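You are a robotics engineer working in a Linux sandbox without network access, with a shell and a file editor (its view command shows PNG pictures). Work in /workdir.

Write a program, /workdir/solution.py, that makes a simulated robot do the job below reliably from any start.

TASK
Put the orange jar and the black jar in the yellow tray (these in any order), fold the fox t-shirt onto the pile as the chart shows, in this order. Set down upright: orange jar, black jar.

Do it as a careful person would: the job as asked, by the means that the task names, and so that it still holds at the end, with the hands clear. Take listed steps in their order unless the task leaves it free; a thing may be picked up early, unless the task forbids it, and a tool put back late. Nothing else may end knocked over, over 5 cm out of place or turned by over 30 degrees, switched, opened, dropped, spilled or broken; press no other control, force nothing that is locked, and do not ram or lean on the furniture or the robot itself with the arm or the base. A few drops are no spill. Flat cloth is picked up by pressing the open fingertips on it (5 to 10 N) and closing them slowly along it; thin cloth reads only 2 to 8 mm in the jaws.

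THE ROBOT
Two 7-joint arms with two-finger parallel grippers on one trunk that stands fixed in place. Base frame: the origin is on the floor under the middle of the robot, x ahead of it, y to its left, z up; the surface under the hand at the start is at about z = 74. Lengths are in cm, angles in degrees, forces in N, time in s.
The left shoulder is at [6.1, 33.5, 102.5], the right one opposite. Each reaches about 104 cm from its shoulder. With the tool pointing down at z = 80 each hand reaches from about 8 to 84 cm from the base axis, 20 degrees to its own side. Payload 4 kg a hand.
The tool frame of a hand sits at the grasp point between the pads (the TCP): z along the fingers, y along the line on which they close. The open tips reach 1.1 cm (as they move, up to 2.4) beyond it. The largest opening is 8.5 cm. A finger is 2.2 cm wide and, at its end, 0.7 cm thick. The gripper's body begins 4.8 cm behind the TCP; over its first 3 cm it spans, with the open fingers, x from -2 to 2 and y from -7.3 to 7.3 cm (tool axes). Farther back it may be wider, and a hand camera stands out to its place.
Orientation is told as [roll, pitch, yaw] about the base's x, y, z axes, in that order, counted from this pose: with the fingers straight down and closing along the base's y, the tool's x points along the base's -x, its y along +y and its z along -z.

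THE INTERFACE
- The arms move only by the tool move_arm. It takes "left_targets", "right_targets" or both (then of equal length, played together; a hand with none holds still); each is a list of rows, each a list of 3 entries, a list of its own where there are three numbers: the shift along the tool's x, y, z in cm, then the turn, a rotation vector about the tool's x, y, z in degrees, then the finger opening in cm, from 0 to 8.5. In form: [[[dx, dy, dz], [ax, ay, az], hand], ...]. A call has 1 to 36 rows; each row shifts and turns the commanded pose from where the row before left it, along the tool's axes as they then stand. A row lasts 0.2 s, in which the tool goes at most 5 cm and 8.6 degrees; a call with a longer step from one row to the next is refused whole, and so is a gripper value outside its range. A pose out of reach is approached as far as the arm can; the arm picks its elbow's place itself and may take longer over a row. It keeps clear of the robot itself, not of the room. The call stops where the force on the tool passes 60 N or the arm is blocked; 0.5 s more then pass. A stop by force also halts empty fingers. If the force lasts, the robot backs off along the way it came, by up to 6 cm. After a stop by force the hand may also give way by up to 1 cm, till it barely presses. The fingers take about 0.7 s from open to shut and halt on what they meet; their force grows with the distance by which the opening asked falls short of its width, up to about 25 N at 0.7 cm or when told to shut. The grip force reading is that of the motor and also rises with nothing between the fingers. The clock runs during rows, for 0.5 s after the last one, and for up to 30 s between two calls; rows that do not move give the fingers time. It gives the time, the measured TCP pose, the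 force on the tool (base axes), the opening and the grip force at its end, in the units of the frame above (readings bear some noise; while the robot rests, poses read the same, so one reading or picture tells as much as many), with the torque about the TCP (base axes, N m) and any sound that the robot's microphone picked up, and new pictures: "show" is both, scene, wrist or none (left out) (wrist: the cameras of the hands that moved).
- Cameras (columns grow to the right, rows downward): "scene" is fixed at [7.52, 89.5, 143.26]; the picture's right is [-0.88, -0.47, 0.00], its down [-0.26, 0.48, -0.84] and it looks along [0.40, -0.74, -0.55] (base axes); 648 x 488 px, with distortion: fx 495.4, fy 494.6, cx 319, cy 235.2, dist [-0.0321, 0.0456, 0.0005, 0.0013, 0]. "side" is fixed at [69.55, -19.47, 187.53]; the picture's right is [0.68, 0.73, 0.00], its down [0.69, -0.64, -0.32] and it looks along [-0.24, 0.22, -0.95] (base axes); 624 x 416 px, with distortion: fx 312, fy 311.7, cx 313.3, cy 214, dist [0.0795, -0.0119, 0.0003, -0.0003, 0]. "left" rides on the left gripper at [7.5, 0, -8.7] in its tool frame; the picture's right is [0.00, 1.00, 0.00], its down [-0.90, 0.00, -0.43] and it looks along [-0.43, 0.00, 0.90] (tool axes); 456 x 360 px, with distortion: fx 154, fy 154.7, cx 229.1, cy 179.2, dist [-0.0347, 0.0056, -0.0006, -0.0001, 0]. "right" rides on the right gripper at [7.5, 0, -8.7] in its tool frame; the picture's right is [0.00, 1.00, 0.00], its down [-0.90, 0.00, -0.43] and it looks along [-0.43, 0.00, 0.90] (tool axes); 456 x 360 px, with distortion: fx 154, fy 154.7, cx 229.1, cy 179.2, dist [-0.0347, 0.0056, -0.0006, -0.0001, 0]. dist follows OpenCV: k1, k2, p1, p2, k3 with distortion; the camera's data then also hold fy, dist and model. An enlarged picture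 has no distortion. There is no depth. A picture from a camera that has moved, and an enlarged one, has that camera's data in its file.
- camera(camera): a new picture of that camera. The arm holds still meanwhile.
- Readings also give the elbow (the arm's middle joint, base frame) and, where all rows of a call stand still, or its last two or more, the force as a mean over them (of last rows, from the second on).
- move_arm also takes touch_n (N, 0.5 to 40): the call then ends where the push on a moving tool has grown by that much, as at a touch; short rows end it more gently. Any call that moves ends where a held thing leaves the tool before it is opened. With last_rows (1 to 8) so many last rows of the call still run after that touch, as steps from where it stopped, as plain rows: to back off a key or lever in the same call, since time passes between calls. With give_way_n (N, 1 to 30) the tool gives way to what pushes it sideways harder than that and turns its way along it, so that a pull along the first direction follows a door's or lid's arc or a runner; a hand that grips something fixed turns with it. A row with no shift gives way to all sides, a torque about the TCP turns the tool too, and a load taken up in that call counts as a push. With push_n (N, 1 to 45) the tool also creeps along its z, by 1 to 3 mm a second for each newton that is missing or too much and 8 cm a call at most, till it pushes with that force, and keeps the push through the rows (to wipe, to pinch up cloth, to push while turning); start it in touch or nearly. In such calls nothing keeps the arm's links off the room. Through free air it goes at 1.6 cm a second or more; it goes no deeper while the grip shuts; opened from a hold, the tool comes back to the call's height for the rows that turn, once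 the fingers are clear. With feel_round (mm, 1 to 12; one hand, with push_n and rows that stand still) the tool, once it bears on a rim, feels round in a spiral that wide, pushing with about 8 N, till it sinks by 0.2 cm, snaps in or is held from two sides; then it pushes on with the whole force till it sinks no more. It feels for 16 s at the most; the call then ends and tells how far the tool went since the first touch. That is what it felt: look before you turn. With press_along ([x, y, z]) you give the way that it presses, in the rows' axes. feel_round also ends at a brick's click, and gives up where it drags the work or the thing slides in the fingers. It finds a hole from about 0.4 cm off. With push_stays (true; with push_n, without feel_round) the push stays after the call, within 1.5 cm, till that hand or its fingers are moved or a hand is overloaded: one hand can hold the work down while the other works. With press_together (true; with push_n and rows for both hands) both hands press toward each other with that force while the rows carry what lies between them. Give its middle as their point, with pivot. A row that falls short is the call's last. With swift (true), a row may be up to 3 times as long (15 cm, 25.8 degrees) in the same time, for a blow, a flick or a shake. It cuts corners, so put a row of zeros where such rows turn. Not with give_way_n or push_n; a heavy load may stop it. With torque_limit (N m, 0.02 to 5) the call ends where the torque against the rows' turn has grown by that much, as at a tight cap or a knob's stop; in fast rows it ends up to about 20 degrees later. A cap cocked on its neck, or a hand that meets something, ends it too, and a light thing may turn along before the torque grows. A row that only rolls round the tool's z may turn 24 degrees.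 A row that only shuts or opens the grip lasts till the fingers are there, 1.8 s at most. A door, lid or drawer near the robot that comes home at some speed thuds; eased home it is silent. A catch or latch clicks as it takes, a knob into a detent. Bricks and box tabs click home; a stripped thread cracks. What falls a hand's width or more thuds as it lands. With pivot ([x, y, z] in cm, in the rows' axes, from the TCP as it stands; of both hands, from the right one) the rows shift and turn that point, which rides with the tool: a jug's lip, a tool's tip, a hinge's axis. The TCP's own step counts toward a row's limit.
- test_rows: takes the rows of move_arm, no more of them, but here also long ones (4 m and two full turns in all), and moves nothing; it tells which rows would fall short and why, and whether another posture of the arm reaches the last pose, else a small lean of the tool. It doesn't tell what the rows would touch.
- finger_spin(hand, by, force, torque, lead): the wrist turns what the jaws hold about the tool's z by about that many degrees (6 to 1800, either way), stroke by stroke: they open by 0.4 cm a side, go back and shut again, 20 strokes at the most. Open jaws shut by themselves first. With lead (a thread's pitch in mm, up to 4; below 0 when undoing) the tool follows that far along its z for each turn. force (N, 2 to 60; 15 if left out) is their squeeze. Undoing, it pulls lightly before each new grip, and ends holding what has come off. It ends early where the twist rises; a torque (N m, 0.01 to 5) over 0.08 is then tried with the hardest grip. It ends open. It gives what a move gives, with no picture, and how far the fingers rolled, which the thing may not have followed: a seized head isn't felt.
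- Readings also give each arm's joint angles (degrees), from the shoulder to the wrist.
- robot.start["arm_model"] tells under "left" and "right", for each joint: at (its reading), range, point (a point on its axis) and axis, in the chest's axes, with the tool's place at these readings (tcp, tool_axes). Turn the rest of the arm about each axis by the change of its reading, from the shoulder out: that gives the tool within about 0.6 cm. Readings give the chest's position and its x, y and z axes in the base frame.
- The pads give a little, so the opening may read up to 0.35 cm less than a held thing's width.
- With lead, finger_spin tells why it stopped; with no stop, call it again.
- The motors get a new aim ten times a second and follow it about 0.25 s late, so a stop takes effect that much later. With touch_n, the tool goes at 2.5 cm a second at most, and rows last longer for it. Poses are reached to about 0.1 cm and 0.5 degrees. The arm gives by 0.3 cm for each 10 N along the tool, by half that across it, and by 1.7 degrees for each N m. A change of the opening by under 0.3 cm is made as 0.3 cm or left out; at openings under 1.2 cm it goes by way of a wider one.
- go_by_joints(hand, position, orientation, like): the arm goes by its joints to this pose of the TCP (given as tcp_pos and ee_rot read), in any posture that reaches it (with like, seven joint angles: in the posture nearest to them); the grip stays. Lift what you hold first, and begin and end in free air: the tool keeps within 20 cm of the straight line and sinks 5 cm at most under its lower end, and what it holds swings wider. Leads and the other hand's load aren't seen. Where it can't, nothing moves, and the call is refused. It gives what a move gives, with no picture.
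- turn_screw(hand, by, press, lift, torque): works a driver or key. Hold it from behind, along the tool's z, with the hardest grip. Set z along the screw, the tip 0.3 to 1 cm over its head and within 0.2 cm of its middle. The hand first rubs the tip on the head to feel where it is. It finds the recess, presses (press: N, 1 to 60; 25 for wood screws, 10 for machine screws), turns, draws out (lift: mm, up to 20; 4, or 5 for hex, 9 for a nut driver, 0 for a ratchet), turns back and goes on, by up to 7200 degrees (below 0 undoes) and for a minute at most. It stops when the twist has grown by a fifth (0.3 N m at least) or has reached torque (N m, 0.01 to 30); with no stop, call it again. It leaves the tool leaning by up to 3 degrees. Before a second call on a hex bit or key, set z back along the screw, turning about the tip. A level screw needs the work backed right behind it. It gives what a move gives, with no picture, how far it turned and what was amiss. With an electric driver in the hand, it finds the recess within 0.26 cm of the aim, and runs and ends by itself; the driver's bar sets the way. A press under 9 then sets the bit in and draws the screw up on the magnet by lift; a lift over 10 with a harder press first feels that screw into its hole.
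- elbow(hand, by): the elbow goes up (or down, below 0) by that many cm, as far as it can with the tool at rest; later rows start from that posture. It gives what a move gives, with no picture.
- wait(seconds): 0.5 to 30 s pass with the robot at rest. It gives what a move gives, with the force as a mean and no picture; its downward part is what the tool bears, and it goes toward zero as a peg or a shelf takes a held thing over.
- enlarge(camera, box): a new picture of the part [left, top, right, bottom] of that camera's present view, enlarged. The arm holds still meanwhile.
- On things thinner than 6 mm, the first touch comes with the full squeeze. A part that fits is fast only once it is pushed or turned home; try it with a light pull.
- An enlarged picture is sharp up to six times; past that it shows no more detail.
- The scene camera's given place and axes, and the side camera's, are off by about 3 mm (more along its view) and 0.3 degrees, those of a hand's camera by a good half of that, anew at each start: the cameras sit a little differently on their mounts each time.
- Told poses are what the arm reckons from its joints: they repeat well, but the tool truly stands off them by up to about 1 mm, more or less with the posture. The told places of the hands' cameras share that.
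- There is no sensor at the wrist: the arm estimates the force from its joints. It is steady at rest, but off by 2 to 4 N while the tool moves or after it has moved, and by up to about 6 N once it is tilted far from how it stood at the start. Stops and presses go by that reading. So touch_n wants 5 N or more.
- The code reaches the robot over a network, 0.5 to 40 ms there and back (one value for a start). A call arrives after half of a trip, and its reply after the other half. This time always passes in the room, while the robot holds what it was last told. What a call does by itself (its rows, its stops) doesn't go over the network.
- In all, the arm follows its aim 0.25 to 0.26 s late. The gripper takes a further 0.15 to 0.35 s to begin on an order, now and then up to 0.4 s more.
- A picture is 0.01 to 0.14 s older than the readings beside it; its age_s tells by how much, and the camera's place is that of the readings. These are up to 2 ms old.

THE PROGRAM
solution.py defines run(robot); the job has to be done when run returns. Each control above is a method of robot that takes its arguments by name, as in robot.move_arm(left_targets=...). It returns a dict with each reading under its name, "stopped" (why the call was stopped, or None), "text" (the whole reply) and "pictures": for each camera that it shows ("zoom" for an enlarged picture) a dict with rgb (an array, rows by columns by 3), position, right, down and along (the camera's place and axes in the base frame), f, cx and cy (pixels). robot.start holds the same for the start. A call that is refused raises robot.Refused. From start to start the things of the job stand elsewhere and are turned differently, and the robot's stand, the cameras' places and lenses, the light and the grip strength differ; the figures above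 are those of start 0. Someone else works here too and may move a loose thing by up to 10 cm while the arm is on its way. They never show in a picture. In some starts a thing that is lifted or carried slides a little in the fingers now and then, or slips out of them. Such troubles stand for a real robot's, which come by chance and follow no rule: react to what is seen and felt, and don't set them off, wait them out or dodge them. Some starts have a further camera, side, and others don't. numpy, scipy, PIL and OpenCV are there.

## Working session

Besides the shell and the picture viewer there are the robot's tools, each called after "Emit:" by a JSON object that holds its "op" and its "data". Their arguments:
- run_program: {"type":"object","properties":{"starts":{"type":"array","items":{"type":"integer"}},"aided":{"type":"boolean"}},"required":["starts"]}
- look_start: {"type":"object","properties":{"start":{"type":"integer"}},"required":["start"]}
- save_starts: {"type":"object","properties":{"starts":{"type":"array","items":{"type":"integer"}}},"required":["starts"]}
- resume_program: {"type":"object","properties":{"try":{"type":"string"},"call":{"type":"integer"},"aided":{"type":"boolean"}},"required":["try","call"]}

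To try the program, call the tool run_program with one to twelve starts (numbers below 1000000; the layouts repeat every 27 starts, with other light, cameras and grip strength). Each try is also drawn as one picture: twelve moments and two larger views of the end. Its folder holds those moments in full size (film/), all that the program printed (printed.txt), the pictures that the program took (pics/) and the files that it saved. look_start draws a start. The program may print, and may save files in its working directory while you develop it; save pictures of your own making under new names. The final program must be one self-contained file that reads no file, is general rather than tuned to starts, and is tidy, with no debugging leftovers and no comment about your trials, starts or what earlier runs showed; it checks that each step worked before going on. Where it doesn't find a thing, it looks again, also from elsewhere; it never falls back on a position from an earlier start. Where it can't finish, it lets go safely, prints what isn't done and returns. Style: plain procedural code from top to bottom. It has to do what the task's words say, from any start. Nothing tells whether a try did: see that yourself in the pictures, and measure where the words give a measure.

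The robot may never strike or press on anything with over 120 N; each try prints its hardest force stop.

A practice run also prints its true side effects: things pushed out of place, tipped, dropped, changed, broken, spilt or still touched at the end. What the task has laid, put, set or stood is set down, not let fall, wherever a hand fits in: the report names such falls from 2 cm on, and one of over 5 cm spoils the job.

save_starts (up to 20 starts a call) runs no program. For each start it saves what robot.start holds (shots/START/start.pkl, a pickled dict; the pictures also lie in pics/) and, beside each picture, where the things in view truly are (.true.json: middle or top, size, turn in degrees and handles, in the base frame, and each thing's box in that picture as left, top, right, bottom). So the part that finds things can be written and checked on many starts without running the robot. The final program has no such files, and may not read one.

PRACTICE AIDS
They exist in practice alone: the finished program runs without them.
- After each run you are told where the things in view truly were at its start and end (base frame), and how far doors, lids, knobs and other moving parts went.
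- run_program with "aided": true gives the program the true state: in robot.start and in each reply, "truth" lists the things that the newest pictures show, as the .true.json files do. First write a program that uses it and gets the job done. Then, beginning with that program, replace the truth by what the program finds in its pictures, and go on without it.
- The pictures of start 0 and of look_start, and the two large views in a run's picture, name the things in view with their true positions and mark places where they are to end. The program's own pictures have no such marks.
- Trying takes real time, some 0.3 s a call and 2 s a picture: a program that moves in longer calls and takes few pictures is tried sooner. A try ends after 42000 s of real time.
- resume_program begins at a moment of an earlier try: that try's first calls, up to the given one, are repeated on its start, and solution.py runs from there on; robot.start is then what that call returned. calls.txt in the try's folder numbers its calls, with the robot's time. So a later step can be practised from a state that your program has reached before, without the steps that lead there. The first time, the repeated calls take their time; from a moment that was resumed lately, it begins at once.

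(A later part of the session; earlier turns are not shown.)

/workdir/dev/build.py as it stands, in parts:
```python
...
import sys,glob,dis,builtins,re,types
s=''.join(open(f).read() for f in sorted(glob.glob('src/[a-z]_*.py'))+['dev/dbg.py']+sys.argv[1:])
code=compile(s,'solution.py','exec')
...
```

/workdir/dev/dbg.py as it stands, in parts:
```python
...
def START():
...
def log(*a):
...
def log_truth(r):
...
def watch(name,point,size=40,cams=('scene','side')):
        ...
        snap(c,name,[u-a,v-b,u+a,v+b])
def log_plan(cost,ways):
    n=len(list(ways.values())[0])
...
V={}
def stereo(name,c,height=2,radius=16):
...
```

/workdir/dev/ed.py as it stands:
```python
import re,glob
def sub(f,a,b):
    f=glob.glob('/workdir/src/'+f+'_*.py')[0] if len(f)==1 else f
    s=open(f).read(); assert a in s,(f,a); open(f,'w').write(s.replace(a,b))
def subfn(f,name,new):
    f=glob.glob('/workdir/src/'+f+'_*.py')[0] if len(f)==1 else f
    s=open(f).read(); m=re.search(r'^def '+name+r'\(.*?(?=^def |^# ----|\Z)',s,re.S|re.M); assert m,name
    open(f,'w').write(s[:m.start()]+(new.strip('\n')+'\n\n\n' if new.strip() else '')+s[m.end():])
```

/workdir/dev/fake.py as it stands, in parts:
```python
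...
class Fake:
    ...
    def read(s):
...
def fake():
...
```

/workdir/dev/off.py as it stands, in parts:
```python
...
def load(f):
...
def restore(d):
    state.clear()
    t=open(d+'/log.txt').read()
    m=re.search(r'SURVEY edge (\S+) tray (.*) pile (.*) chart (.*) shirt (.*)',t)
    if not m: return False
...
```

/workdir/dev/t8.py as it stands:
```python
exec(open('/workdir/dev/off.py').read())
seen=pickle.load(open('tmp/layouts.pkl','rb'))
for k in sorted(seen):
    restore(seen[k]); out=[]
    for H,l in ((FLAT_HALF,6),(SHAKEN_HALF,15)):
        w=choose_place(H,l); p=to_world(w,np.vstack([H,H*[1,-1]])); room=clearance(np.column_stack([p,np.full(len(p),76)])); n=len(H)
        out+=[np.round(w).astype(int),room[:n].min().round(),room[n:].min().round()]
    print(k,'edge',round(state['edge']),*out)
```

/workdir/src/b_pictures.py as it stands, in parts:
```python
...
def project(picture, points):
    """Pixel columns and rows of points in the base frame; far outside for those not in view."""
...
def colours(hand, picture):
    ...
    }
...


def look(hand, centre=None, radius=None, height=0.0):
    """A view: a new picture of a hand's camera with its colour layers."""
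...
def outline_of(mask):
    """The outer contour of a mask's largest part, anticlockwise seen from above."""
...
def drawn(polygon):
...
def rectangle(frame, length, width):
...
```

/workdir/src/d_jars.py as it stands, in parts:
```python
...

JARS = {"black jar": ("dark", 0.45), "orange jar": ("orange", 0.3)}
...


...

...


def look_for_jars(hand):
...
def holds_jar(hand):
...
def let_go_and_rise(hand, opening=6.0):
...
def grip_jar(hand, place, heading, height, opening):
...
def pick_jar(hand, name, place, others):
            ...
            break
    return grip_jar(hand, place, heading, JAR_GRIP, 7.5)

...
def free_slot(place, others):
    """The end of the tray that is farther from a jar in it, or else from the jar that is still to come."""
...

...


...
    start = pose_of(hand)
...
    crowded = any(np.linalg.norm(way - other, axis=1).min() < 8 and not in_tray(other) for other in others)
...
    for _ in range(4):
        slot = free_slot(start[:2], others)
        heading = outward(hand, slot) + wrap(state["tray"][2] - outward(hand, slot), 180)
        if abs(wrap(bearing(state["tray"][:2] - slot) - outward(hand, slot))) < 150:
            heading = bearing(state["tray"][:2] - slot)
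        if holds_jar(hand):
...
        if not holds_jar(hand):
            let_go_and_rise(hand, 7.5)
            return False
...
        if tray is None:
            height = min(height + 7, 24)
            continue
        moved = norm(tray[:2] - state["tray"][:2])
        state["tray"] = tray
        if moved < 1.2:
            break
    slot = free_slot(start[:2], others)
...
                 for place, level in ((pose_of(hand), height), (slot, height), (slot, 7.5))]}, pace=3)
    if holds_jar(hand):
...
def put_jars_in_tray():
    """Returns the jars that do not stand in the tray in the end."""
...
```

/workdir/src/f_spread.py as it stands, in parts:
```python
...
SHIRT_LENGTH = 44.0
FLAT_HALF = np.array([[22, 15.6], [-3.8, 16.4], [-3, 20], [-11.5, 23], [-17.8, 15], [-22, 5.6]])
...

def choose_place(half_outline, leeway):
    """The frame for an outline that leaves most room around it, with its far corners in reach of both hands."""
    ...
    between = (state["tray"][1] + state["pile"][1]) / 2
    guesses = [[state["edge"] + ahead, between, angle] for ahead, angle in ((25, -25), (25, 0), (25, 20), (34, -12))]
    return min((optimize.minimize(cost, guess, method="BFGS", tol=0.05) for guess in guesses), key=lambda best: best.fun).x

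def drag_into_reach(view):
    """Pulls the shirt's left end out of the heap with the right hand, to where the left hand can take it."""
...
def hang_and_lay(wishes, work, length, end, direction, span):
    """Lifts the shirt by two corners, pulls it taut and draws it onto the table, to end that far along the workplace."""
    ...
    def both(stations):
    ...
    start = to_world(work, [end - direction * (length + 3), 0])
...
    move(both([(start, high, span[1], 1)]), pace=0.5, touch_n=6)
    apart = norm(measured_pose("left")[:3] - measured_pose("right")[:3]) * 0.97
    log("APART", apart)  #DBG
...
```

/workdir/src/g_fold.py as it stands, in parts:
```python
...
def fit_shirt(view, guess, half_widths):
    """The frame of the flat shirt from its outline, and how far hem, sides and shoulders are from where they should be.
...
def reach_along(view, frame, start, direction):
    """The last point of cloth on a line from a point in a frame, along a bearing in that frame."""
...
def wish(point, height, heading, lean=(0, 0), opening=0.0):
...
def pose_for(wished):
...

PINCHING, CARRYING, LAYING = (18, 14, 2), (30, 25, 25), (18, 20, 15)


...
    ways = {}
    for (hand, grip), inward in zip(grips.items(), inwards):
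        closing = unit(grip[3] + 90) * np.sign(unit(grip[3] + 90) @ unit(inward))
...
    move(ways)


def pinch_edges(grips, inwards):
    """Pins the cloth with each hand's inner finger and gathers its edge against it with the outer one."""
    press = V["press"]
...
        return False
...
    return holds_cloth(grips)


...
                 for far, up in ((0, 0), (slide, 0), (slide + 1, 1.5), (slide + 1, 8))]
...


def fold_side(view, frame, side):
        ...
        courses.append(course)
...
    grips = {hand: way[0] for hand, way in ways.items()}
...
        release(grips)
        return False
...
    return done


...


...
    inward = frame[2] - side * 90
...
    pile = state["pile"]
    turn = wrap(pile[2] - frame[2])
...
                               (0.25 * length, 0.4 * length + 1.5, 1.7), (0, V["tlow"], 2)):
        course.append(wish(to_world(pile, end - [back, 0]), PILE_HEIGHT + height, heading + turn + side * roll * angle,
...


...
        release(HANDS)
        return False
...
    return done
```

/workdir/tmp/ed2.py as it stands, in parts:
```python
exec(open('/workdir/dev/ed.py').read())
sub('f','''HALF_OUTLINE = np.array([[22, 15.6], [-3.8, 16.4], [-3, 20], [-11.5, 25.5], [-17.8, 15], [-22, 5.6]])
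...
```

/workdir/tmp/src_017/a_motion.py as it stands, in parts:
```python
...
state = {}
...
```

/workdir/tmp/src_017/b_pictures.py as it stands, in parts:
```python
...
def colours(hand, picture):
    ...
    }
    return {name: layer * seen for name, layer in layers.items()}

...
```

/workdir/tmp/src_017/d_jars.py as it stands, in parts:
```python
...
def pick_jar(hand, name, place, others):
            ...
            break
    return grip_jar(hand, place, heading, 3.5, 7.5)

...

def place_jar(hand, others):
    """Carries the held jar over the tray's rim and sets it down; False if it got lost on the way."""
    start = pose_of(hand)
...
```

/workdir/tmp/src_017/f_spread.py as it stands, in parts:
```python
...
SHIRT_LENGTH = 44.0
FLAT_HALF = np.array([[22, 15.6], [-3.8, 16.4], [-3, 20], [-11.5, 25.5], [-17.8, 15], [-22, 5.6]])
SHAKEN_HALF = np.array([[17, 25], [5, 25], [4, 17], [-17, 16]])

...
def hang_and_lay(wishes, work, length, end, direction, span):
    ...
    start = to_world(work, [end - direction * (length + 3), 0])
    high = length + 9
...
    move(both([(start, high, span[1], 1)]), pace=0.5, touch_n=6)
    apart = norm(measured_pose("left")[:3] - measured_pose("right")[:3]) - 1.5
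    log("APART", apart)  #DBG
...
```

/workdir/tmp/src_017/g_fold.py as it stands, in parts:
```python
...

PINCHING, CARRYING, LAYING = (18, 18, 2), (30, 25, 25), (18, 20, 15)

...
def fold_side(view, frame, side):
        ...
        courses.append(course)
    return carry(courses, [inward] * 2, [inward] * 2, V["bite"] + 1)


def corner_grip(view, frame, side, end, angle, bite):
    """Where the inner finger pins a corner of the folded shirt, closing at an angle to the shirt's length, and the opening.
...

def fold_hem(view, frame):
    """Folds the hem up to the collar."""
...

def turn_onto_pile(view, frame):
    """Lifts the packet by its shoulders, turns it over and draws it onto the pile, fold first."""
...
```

View /workdir/tmp/a.jpg

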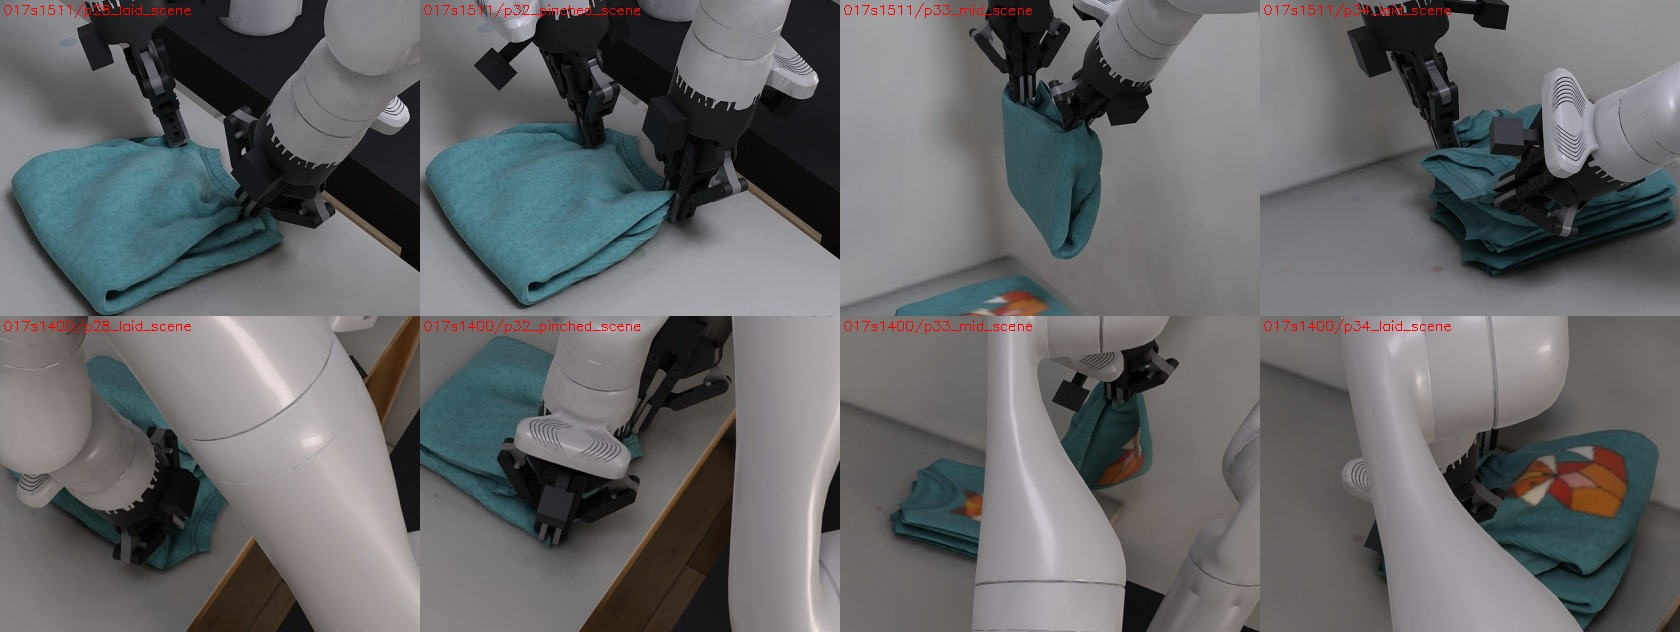

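```bash
cd /workdir && cp -r src tmp/src_017 && cat > tmp/ed3.py <<'E'
exec(open('/workdir/dev/ed.py').read())
# jars: measure the slide
sub('b','''    return {name: layer * seen for name, layer in layers.items()}''','''    return {"whole": layers, **{name: layer * seen for name, layer in layers.items()}}''')
subfn('d','place_jar','''
def slide_in_fingers(hand, view, name):
    """How far the held jar has slid down, from where the far edge of its lid shows."""
    pose = measured_pose(hand)
    slides = np.arange(-0.6, 4, 0.1)
    edge = np.array([[[-JAR_WIDTH / 2, side, JAR_GRIP - JAR_HEIGHT + slide] for slide in slides] for side in (-0.4, 0, 0.4)])
    pixels = project(view, pose[:3] + edge @ tool_axes(pose).T).astype(np.float32)
    profile = cv2.remap(view["whole"][JARS[name][0]], pixels, None, cv2.INTER_LINEAR).mean(0)
    return max(0.0, slides[np.argmax(profile > (profile.min() + profile.max()) / 2)])


def place_jar(hand, name, others):
    """Carries the held jar low over the tray's rim and sets it down; False if it got lost on the way."""
    start = pose_of(hand)
    way = np.linspace(start[:2], free_slot(start[:2], others), 40)
    crowded = any(np.linalg.norm(way - other, axis=1).min() < 8 and not in_tray(other) for other in others)
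    height = JAR_GRIP + (JAR_HEIGHT if crowded else TRAY_RIM) + 2.4
    before_rim = way[max(0, np.argmax(in_tray(way, 5)) - 1)]
    move({hand: [make_pose(hand, at(place, height), start[3], 0) for place in (start, before_rim)]}, pace=[2, 3])
    slide = slide_in_fingers(hand, look(hand), name)
    for _ in range(4):
        slot = free_slot(start[:2], others)
        heading = outward(hand, slot) + wrap(state["tray"][2] - outward(hand, slot), 180)
        if abs(wrap(bearing(state["tray"][:2] - slot) - outward(hand, slot))) < 150:
            heading = bearing(state["tray"][:2] - slot)
        if holds_jar(hand):
            move({hand: [make_pose(hand, at(pose_of(hand), height + slide), pose_of(hand)[3], 0),
                         make_pose(hand, at(slot - 4 * unit(heading), height + slide), heading, 0)]}, pace=3)
        if not holds_jar(hand):
            let_go_and_rise(hand, 7.5)
            return False
        view = look(hand)
        tray, slide = find_tray(view), slide_in_fingers(hand, view, name)
        log("TRAY", tray, "slide", slide)  #DBG
        if tray is None:
            height = min(height + 7, 24)
            continue
        moved = norm(tray[:2] - state["tray"][:2])
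        state["tray"] = tray
        if moved < 1.2:
            break
    slot = free_slot(start[:2], others)
    move({hand: [make_pose(hand, at(place, level + slide), heading, 0)
                 for place, level in ((pose_of(hand), height), (slot, height), (slot, 6.5))]}, pace=3)
    if holds_jar(hand):
        move({hand: make_pose(hand, at(slot, JAR_GRIP + TRAY_FLOOR - 0.3), heading, 0)}, pace=0.4, touch_n=7)
    held = holds_jar(hand)
    let_go_and_rise(hand, 5.6)
    return held
''')
sub('d','(slot, 6.5))','(slot, 7.5))')
sub('d','place_jar(hand, others)\n','place_jar(hand, name, others)\n')
sub('d','grip_jar(hand, place, heading, 3.5, 7.5)','grip_jar(hand, place, heading, JAR_GRIP, 7.5)')
sub('d','''("orange", 0.3)}
''','''("orange", 0.3)}
JAR_GRIP = 3.5
''')
subfn('d','in_tray','''
def in_tray(places, margin=-1.0):
    return np.all(np.abs(to_local(state["tray"], places)) - margin < [TRAY_LENGTH / 2, TRAY_WIDTH / 2], -1)
''')
# spreading
sub('f','SHAKEN_HALF = np.array([[17, 25], [5, 25], [4, 17], [-17, 16]])','SHAKEN_HALF = np.array([[20, 18], [-2, 18], [-3, 25], [-14, 25]])')
sub('f','''    high = length + 9
    move(both([(middle, 9, apart, 0), (middle + 0.6 * (state["shirt"] - middle), high, apart, 0.6), (start, high, span[0], 1)]))''','''    high = max(length + 9, 45)
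    move(both([(middle, 9, apart, 0), (middle + 0.2 * (work[:2] - middle), high, apart, 0.5), (start, high, span[0], 1)]))''')
sub('f','measured_pose("right")[:3]) - 1.5','measured_pose("right")[:3]) * 0.97')
subfn('g','pinch_edges','''
def pinned_stroke(grips, inwards, start, end, height):
    """Opens or shuts the hands, between shares of their grips' openings, so that the inner fingers stay in place."""
    ways = {}
    for (hand, grip), inward in zip(grips.items(), inwards):
        closing = unit(grip[3] + 90) * np.sign(unit(grip[3] + 90) @ unit(inward))
        widths = grip[6] * np.linspace(start, end, 7)
        ways[hand] = [changed(tips_at(changed(grip, [*(closing * (grip[6] - width) / 2), 0], width), height),
                              opening=asked if asked > 1.25 else 1.3 * (end > start))
                      for width, asked in zip(widths, [*widths[1:], widths[-1]])]
    move(ways)


def pinch_edges(grips, inwards):
    """Pins the cloth with each hand's inner finger and gathers its edge against it with the outer one."""
    press = V["press"]
    if not move({hand: [tips_at(grip, 1.5), tips_at(grip, -press)] for hand, grip in grips.items()}, pace=[2.2, 0.9]):
        return False
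    pinned_stroke(grips, inwards, 1, 0, -press)
    move({hand: [pose_of(hand)] * 2 for hand in grips})
    return holds_cloth(grips)


def slide_off(leavings, slide, opening):
    """Opens the hands a little and moves them on along these bearings, which strokes the held edges flat."""
    move({hand: [changed(pose_of(hand), [*(far * unit(way)), up], opening)
                 for far, up in ((0, 0), (slide, 0), (slide + 1, 1.5), (slide + 1, 8))]
          for hand, way in leavings.items()}, pace=[1, 1.2, 2, 4])
''')
subfn('g','carry','')
sub('g','''    return carry(courses, [inward] * 2, [inward] * 2, V["bite"] + 1)''','''    ways = plan(courses, [PINCHING] + [CARRYING] * 3 + [LAYING])
    grips = {hand: way[0] for hand, way in ways.items()}
    if not (hover(grips) and pinch_edges(grips, [inward] * 2)):
        release(grips)
        return False
    log("pinched")  #DBG
    done = move({hand: way[1:] for hand, way in ways.items()}, pace=2.5) and holds_cloth(ways)
    slide_off(dict.fromkeys(ways, inward), V["bite"] + V["sslide"], V["slet"])
    return done''')
subfn('g','corner_grip','''
def corner_wish(view, frame, pin, out, heading, tilt):
    """The wish for a pinch whose inner finger is on the pin and whose outer one is beside the cloth, along the bearing out."""
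    lines = [pin + step * unit(out + 90) for step in (-1, 0, 1)]
    opening = np.clip(max(norm(reach_along(view, frame, line, out) - line) for line in lines) + 0.9, 3.2, 6.5)
    apart = 12 * (unit(frame[2] - np.sign(pin[1]) * 90) @ unit(heading)) * unit(heading)
    return wish(to_world(frame, pin + opening / 2 * unit(out)), 0, heading, apart - tilt * unit(frame[2] + out), opening)
''')
subfn('g','fold_hem','''
def stacking_course(view, frame, side, angle, middle):
    """One hand's wishes: take the hem to the shoulder, take both, turn the packet over and draw it onto the pile."""
    shoulder, hem = (side * reach_along(view, frame, [along, 0], side * 90)[1] for along in (V["pinat"], 19.5))
    across = np.clip(min(shoulder, 9.4) - V["inset"] - V["hwide"], hem - 3.0, hem - 1.5)
    first = np.array([reach_along(view, frame, [10, side * across], 0)[0] - V["hbite"], side * across])
    pin = np.array([V["pinat"], side * min(across + V["hwide"], shoulder - 1.5)])
    inward = frame[2] - side * 90
    heading = frame[2] + side * angle + 90
    course = [corner_wish(view, frame, first, side * angle, heading, 4)]
    for share, rise in ((0.12, 0.38), (0.3, 0.72), (0.5, 0.92), (0.7, 0.76), (0.9, 0.4)):
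        course.append(wish(to_world(frame, first + share * (pin - first)), rise * (first[0] - pin[0]) / 2,
                           heading - side * share * 2 * angle, (14 + 12 * rise * unit(angle)[1]) * unit(inward)))
    heading -= side * 2 * angle
    course.append(corner_wish(view, frame, pin, 180 - side * angle, heading, V["ttilt"]))
    pile = state["pile"]
    turn = wrap(pile[2] - frame[2])
    length = (first[0] - pin[0]) / 2 - 1.2
    end = np.array([(length - pin[0] - SHIRT_LENGTH / 2) / 2 - V["tback"], pin[1] - middle + side * V["twide"]])
    for share, height, roll in ((0.25, 0.42 * length, 0.28), (0.62, 0.78 * length, 0.6), (1, length + PILE_HEIGHT + 6, 1)):
        course.append(wish(to_world(frame, pin + [share * length, 0]), height, heading + side * roll * angle, 18 * unit(inward)))
    for back, height, roll in ((length + 1, length + 6, 1), (length + 0.5, length + 0.5, 1.1), (0.62 * length, 0.72 * length + 1, 1.4),
                               (0.25 * length, 0.4 * length + 1.5, 1.7), (0, V["tlow"], 2)):
        course.append(wish(to_world(pile, end - [back, 0]), PILE_HEIGHT + height, heading + turn + side * roll * angle,
                           (18 + 8 * side) * unit(inward + turn)))
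    return course
''')
subfn('g','turn_onto_pile','''
def fold_onto_pile(view, frame):
    """Folds the hem up to the collar, turns the packet over and lays it on the pile."""
    angles = V["phi"]
    middle = np.mean([reach_along(view, frame, [along, 0], way)[1] for along in (-17, -10, -3) for way in (90, -90)])
    courses = {hand: stacking_course(view, frame, side, angle, middle) for hand, side, angle in zip(HANDS, (1, -1), angles)}
    ways = plan(courses, [PINCHING] + [CARRYING] * 5 + [PINCHING] + [CARRYING] * 7 + [LAYING])
    hems, shoulders = ({hand: way[step] for hand, way in ways.items()} for step in (0, 6))
    if not (hover(hems) and pinch_edges(hems, [frame[2] + 180 + angles[0], frame[2] + 180 - angles[1]])):
        release(HANDS)
        return False
    watch2("pinched")  #DBG
    inwards = [frame[2] - angles[0], frame[2] + angles[1]]
    move({hand: [*way[1:6], tips_at(changed(way[6], [*(way[6][6] / 2 * unit(inward)), 0], 0), V["hlow"])]
          for (hand, way), inward in zip(ways.items(), inwards)}, pace=3.5)
    pinned_stroke(shoulders, inwards, 0, 1, V["hlow"])
    watch2("opened")  #DBG
    pinch_edges(shoulders, inwards)
    watch2("pinched")  #DBG
    move({hand: way[7:11] for hand, way in ways.items()}, pace=3)
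    watch2("mid", 8, 18)  #DBG
    done = move({hand: way[11:] for hand, way in ways.items()}, pace=2.5) and holds_cloth(ways)
    watch2("laid")  #DBG
    slide_off({"left": state["pile"][2] + angles[0], "right": state["pile"][2] - angles[1]}, V["tslide"], V["let"])
    return done
''')
sub('g','PINCHING, CARRYING, LAYING = (18, 18, 2)','PINCHING, CARRYING, LAYING = (18, 14, 2)')
E
python3 tmp/ed3.py
cat >> dev/dbg.py <<'E'
def watch2(name,down=0,size=14):
    watch(name,(pose_of('left')[:3]+pose_of('right')[:3])/2-[0,0,2+down],size,cams=('scene',))
E
cat > dev/e11.py <<'E'
def pat(frame,spots,level):
    for sp in spots:
        pose=pose_for(wish(to_world(frame,sp),level,frame[2],(0,0),V['patw'])); pose[3]=outward('right',pose)+wrap(pose[3]-outward('right',pose))
        travel({'right':changed(pose,(0,0,7))}); move({'right':[pose,pose,changed(pose,(0,0,7))]},pace=[1.8,1,3.6])
def setV(k):
    V.update(press=0.2,let=[1.4,2.2][k%2],short=0.7,low=1.1,hemgrip=2,hline=8.2,sline=8.4,lean=[25,0][k//2%2],bite=2.1,sslide=0.5,slet=[1.3,2.2][k%2],
             hbite=2.2,pinat=-18.5,inset=2.2,hwide=0.25,hlow=1.2,
             phi=[(0,0),(45,45),(25,25),(0,0),(45,45),(25,25),(0,0),(45,45),(80,80),(0,0),(80,25),(45,45)][k],ttilt=8,tback=0.3,twide=0.3,tlow=1.6,tslide=4,patw=5)
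def run(robot):
    begin(robot); log_truth(robot.start); k=START()//27%12
    setV(k); log(V)
    try:
        survey_front(); look_at_pile(); survey_back(); put_jars_in_tray()
        state['work']=choose_place(FLAT_HALF,6); first=choose_place(SHAKEN_HALF,10); log('WORK',state['work'],first); w=first[2]
        drag_into_reach(look_at_shirt(46))
        v=look_at_shirt(); ax=long_axis(v['outline'])
        cs=[corner_toward(v['outline'],a,1.7) for a in (ax,ax+183)]
        if not hang_and_lay([dict(point=p,closing=i+90,opening=3.8,leeway=60,camera_side=i+180) for p,i in cs],first,30,-11,-1,(39,46)): return
        v=look_at_shirt()
        cs=[corner_toward(v['outline'],w+a,2.6) for a in (38,-30)]
        if not hang_and_lay([dict(point=p,closing=w+90,opening=3) for p,i in cs],state['work'],41,20,1,(24,31)): return
        v=look_at_shirt(); f,m=fit_shirt(v,state['work'],(None,None)); log('FIT',f,np.abs(m).max(1).astype(float))
        if np.abs(m).mean()>1.2: return
        for side,hw in ((1,(9,None)),(-1,(9,9))):
            ok=fold_side(v,f,side) or fold_side(look_at_shirt(),f,side); log('OK',ok)
            v=look_at_shirt(); f,m=fit_shirt(v,f,hw); log('FIT',f,m.mean(1).astype(float))
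        look_at_pile()
        log('OK',fold_onto_pile(v,f))
        look_down('right',state['pile'],44,20,90)
        stereo('pile',state['pile'],7)
    except Exception as e:
        import traceback; log(traceback.format_exc()); print('EXC',e)
E
sed -i 's/\[-11.5, 25.5\]/[-11.5, 23]/' src/f_spread.py
python3 dev/build.py dev/e11.py
cat > dev/t6.py <<'E'
exec(open('/workdir/dev/off.py').read()); s=open('dev/dbg.py').read(); exec(s[s.index('def log_plan'):]); exec(open('dev/fake.py').read()); exec(open(sys.argv[1]).read())
seen={}
for d in sorted(glob.glob('runs/0*')):
    if os.path.exists(d+'/log.txt') and 'SURVEY edge' in open(d+'/log.txt').read(): seen[int(d.split('start')[1])%27]=d
pickle.dump(seen,open('tmp/layouts.pkl','wb'))
for st in eval(sys.argv[2]):
    if st%27 not in seen: print(st,'no layout'); continue
    restore(seen[st%27]); state['verbose']=1; f=state['work']=choose_place(FLAT_HALF,6); O=np.vstack([FLAT_HALF,FLAT_HALF[::-1]*[1,-1]]); fake(); setV(st//27%12); print(st%27,V['phi'],end=' ')
    v={'mask':drawn(to_world(f,O))}; v['outline']=outline_of(v['mask'])
    if len(sys.argv)>3: fold_side(v,f,1), fold_side(v,f,-1)
    v['mask']&=drawn(rectangle(f,44,18.2)); fold_onto_pile(v,f)
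E
S=$(python3 -c "print([27*(60+k)+l for k,l in enumerate([2,6,12,13,19,24,10,25,0,21,20,8])])"); echo $S; python3 dev/t6.py dev/e11.py "$S" | cut -c1-200; python3 dev/t6.py dev/e11.py "[1622]" 1 | cut -c1-100
python3 - <<'E'
exec(open('/workdir/dev/off.py').read())
out=[]
for d in sorted(glob.glob('runs/01[67]*')):
    restore(d)
    for f in sorted(glob.glob(d+'/p*place_jar.pkl')):
        v=load(f); y=np.array(v['right']); al=np.array(v['along']); dn=np.array(v['down']); x=-0.43*al-0.9*dn; z=0.9*al-0.43*dn; x/=norm(x)
        tcp=np.array(v['position'])-7.5*x+8.7*np.array([0,0,-1]); measured_pose=lambda h:np.array([*tcp,bearing(x),0,0,0])
        name='orange jar' if v['whole']['orange'][195,229]>0 else 'black jar'
        out.append(d[-4:]+name[0]+':%.1f'%slide_in_fingers('left',v,name))
print(*out)
E
python3 dev/t8.py | grep -E "^(24|4|3|2) "
```

```text
built 1350
[1622, 1653, 1686, 1714, 1747, 1779, 1792, 1834, 1836, 1884, 1910, 1925]
2 (0, 0) PLAN 9.87 gaps [6, 6, 6, 6, 6, 6, 6, 8, 8, 7, 8, 8, 8, 8, 8] l [69,11,90,-4,-17]>[51,-26,89,-1,-26] tr[0,0,1,0] r [69,-4,-90,-4,17]>[51,-42,-90,0,10] tr[0,0,1,0]
6 (45, 45) PLAN 2.51 gaps [6, 6, 6, 6, 6, 6, 6, 6, 6, 6, 6, 6, 6, 6, 6] l [75,21,-45,6,-12]>[49,-15,-42,8,-29] tr[0,0,0,0] r [73,4,37,7,11]>[51,-31,48,-7,4] tr[0,0,0,0]
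12 (25, 25) PLAN 1.88 gaps [6, 6, 6, 6, 6, 6, 8, 7, 6, 6, 6, 6, 6, 6, 7] l [74,16,115,3,-17]>[55,-27,91,-9,-27] tr[0,0,0,0] r [74,0,61,4,16]>[49,-42,41,3,10] tr[0,0,0,0]
13 (0, 0) PLAN 18.51 gaps [6, 6, 6, 6, 6, 6, 6, 7, 6, 6, 6, 6, 6, 6, 6] l [68,7,67,2,-1]>[48,-29,87,-4,-41] tr[1,0,0,0] r [68,-8,90,-4,37]>[47,-45,93,1,-2] tr[0,0,1,0]
19 (45, 45) PLAN 2.15 gaps [6, 6, 6, 6, 6, 6, 7, 6, 6, 6, 6, 6, 6, 6, 7] l [73,-1,-41,6,-12]>[50,-41,-46,6,-32] tr[0,0,0,0] r [73,-19,41,6,12]>[50,-57,43,-4,3] tr[0,0,0,0]
24 (25, 25) PLAN 8.39 gaps [6, 6, 6, 6, 6, 6, 6, 6, 6, 6, 5, 6, 6, 6, 6] l [64,-1,-70,1,-17]>[40,-31,-40,10,-27] tr[0,0,0,0] r [62,-18,-123,6,16]>[47,-45,-89,-3,9] tr[0,0,1,0]
10 (0, 0) PLAN 13.13 gaps [6, 6, 6, 6, 6, 6, 9, 9, 7, 6, 7, 7, 6, 6, 6] l [70,22,88,-5,-25]>[47,-23,86,-2,-28] tr[0,0,1,0] r [68,7,124,3,6]>[47,-39,87,-1,13] tr[0,0,0,0]
1834 no layout
0 (80, 80) PLAN 4.53 gaps [5, 8, 6, 6, 7, 6, 6, 7, 6, 6, 6, 6, 6, 7, 6] l [66,2,-25,10,-9]>[47,-39,-22,1,-37] tr[0,0,0,0] r [66,-16,20,7,7]>[45,-55,2,-1,-4] tr[0,0,0,0]
1884 no layout
20 (80, 25) PLAN 6.59 gaps [6, 6, 6, 6, 6, 7, 10, 9, 6, 6, 6, 6, 6, 8, 9] l [67,-3,-10,3,-5]>[49,-53,-32,22,-51] tr[0,0,0,0] r [69,-20,62,2,14]>[46,-69,48,0,-1] tr[0,0,0,0]
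8 (45, 45) PLAN 1.43 gaps [6, 6, 6, 6, 6, 6, 7, 6, 6, 6, 6, 6, 6, 6, 7] l [73,30,-44,4,-9]>[54,-10,-54,-2,-27] tr[0,0,0,0] r [73,12,44,11,16]>[52,-27,37,2,12] tr[0,0,0,0]
2 (0, 0) PLAN 2.62 gaps [8, 9, 8, 6, 6] r [67,19,6,21,1]>[68,5,1,3,25] tr[0,0,0,0] l [36,26,0,0,-1]>
pinched
PLAN 9.47 gaps [11, 10, 7, 6, 6] l [67,-12,-183,12,0]>[67,0,-166,5,-21] tr[0,0,0,0] r [36,-18,-37,16
  turns -7.98 [['right'], ['left']]
pinched
PLAN 9.87 gaps [6, 6, 6, 6, 6, 6, 6, 8, 8, 7, 8, 8, 8, 8, 8] l [69,11,90,-4,-17]>[51,-26,89,-1,-26] 
  turns 3.1 [('left', 'right')]
1000b:0.6 1000o:0.7 1029b:0.5 1029b:0.5 1029o:0.4 1058b:0.3 1058o:0.4 1086b:0.2 1086o:0.3 1114b:0.0 1114o:0.2 1144b:0.0 1144o:0.0 1172b:0.3 1172o:0.2 1201b:0.2 1201o:0.2 1235b:0.1 1235o:0.1 1266b:0.2 1266o:0.1 1295b:0.0 1295o:0.0 t972b:0.5 t972o:0.6 1298b:0.5 1298o:0.1 1329b:0.1 1329o:0.0 1362b:0.0 1362o:0.0 1400o:0.2 1400b:0.4 1424b:0.1 1424o:0.0 1447b:0.2 1447o:0.3 1473b:0.3 1473o:0.3 1511b:0.1 1511o:0.2 1534b:0.4 1534o:0.2 1558b:0.3 1558o:3.2 1558o:3.1 1558o:3.1 1558o:3.3 1566b:0.1 1566o:0.3 1617b:0.2 1617o:0.2
2 edge 23 [48  3  0] 7.0 4.0 [42  4 -7] 6.0 4.0
3 edge 23 [47 -1  4] 4.0 2.0 [41  1 -4] 6.0 3.0
4 edge 22 [ 46 -24   0] 5.0 4.0 [ 42 -27  -6] 9.0 7.0
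24 edge 18 [41 -7 -7] 5.0 4.0 [ 48  55 -64] 26.0 7.0
```

```bash
cd /workdir && python3 - <<'E'
exec(open('/workdir/dev/ed.py').read())
sub('d','(profile.min() + profile.max()) / 2)])','(profile.min() + profile.max()) / 2)] - 0.3)')
sub('f','''    guesses = [[state["edge"] + ahead, between, angle] for ahead, angle in ((25, -25), (25, 0), (25, 20), (34, -12))]
    return min((optimize.minimize(cost, guess, method="BFGS", tol=0.05) for guess in guesses), key=lambda best: best.fun).x''','''    best = np.array([state["edge"] + 27, between, 0])
    for steps in ([3, 4, 8], [1, 1.3, 3], [0.3, 0.4, 1]):
        best = min(best + steps * (np.indices((7, 7, 7)).reshape(3, -1).T - 3), key=cost)
    return best''')
E
time python3 dev/t8.py | grep -E "^(24|4|3|2|7|12) "; python3 dev/build.py dev/e11.py
```

```text
2 edge 23 [48  4  0] 7.0 4.0 [42  4 -7] 6.0 4.0
3 edge 23 [47 -1  3] 3.0 2.0 [41  1 -4] 6.0 3.0
4 edge 22 [ 46 -24   0] 5.0 4.0 [ 42 -27  -6] 8.0 7.0
7 edge 22 [46 15 -9] 6.0 3.0 [40  7 -2] 12.0 7.0
12 edge 28 [52  8 -1] 6.0 3.0 [48  9 -9] 7.0 3.0
24 edge 18 [42 -7 -7] 5.0 4.0 [37 -6 -9] 5.0 2.0
built 1352
real	0m14.090s
user	0m14.145s
sys	0m0.111s
```

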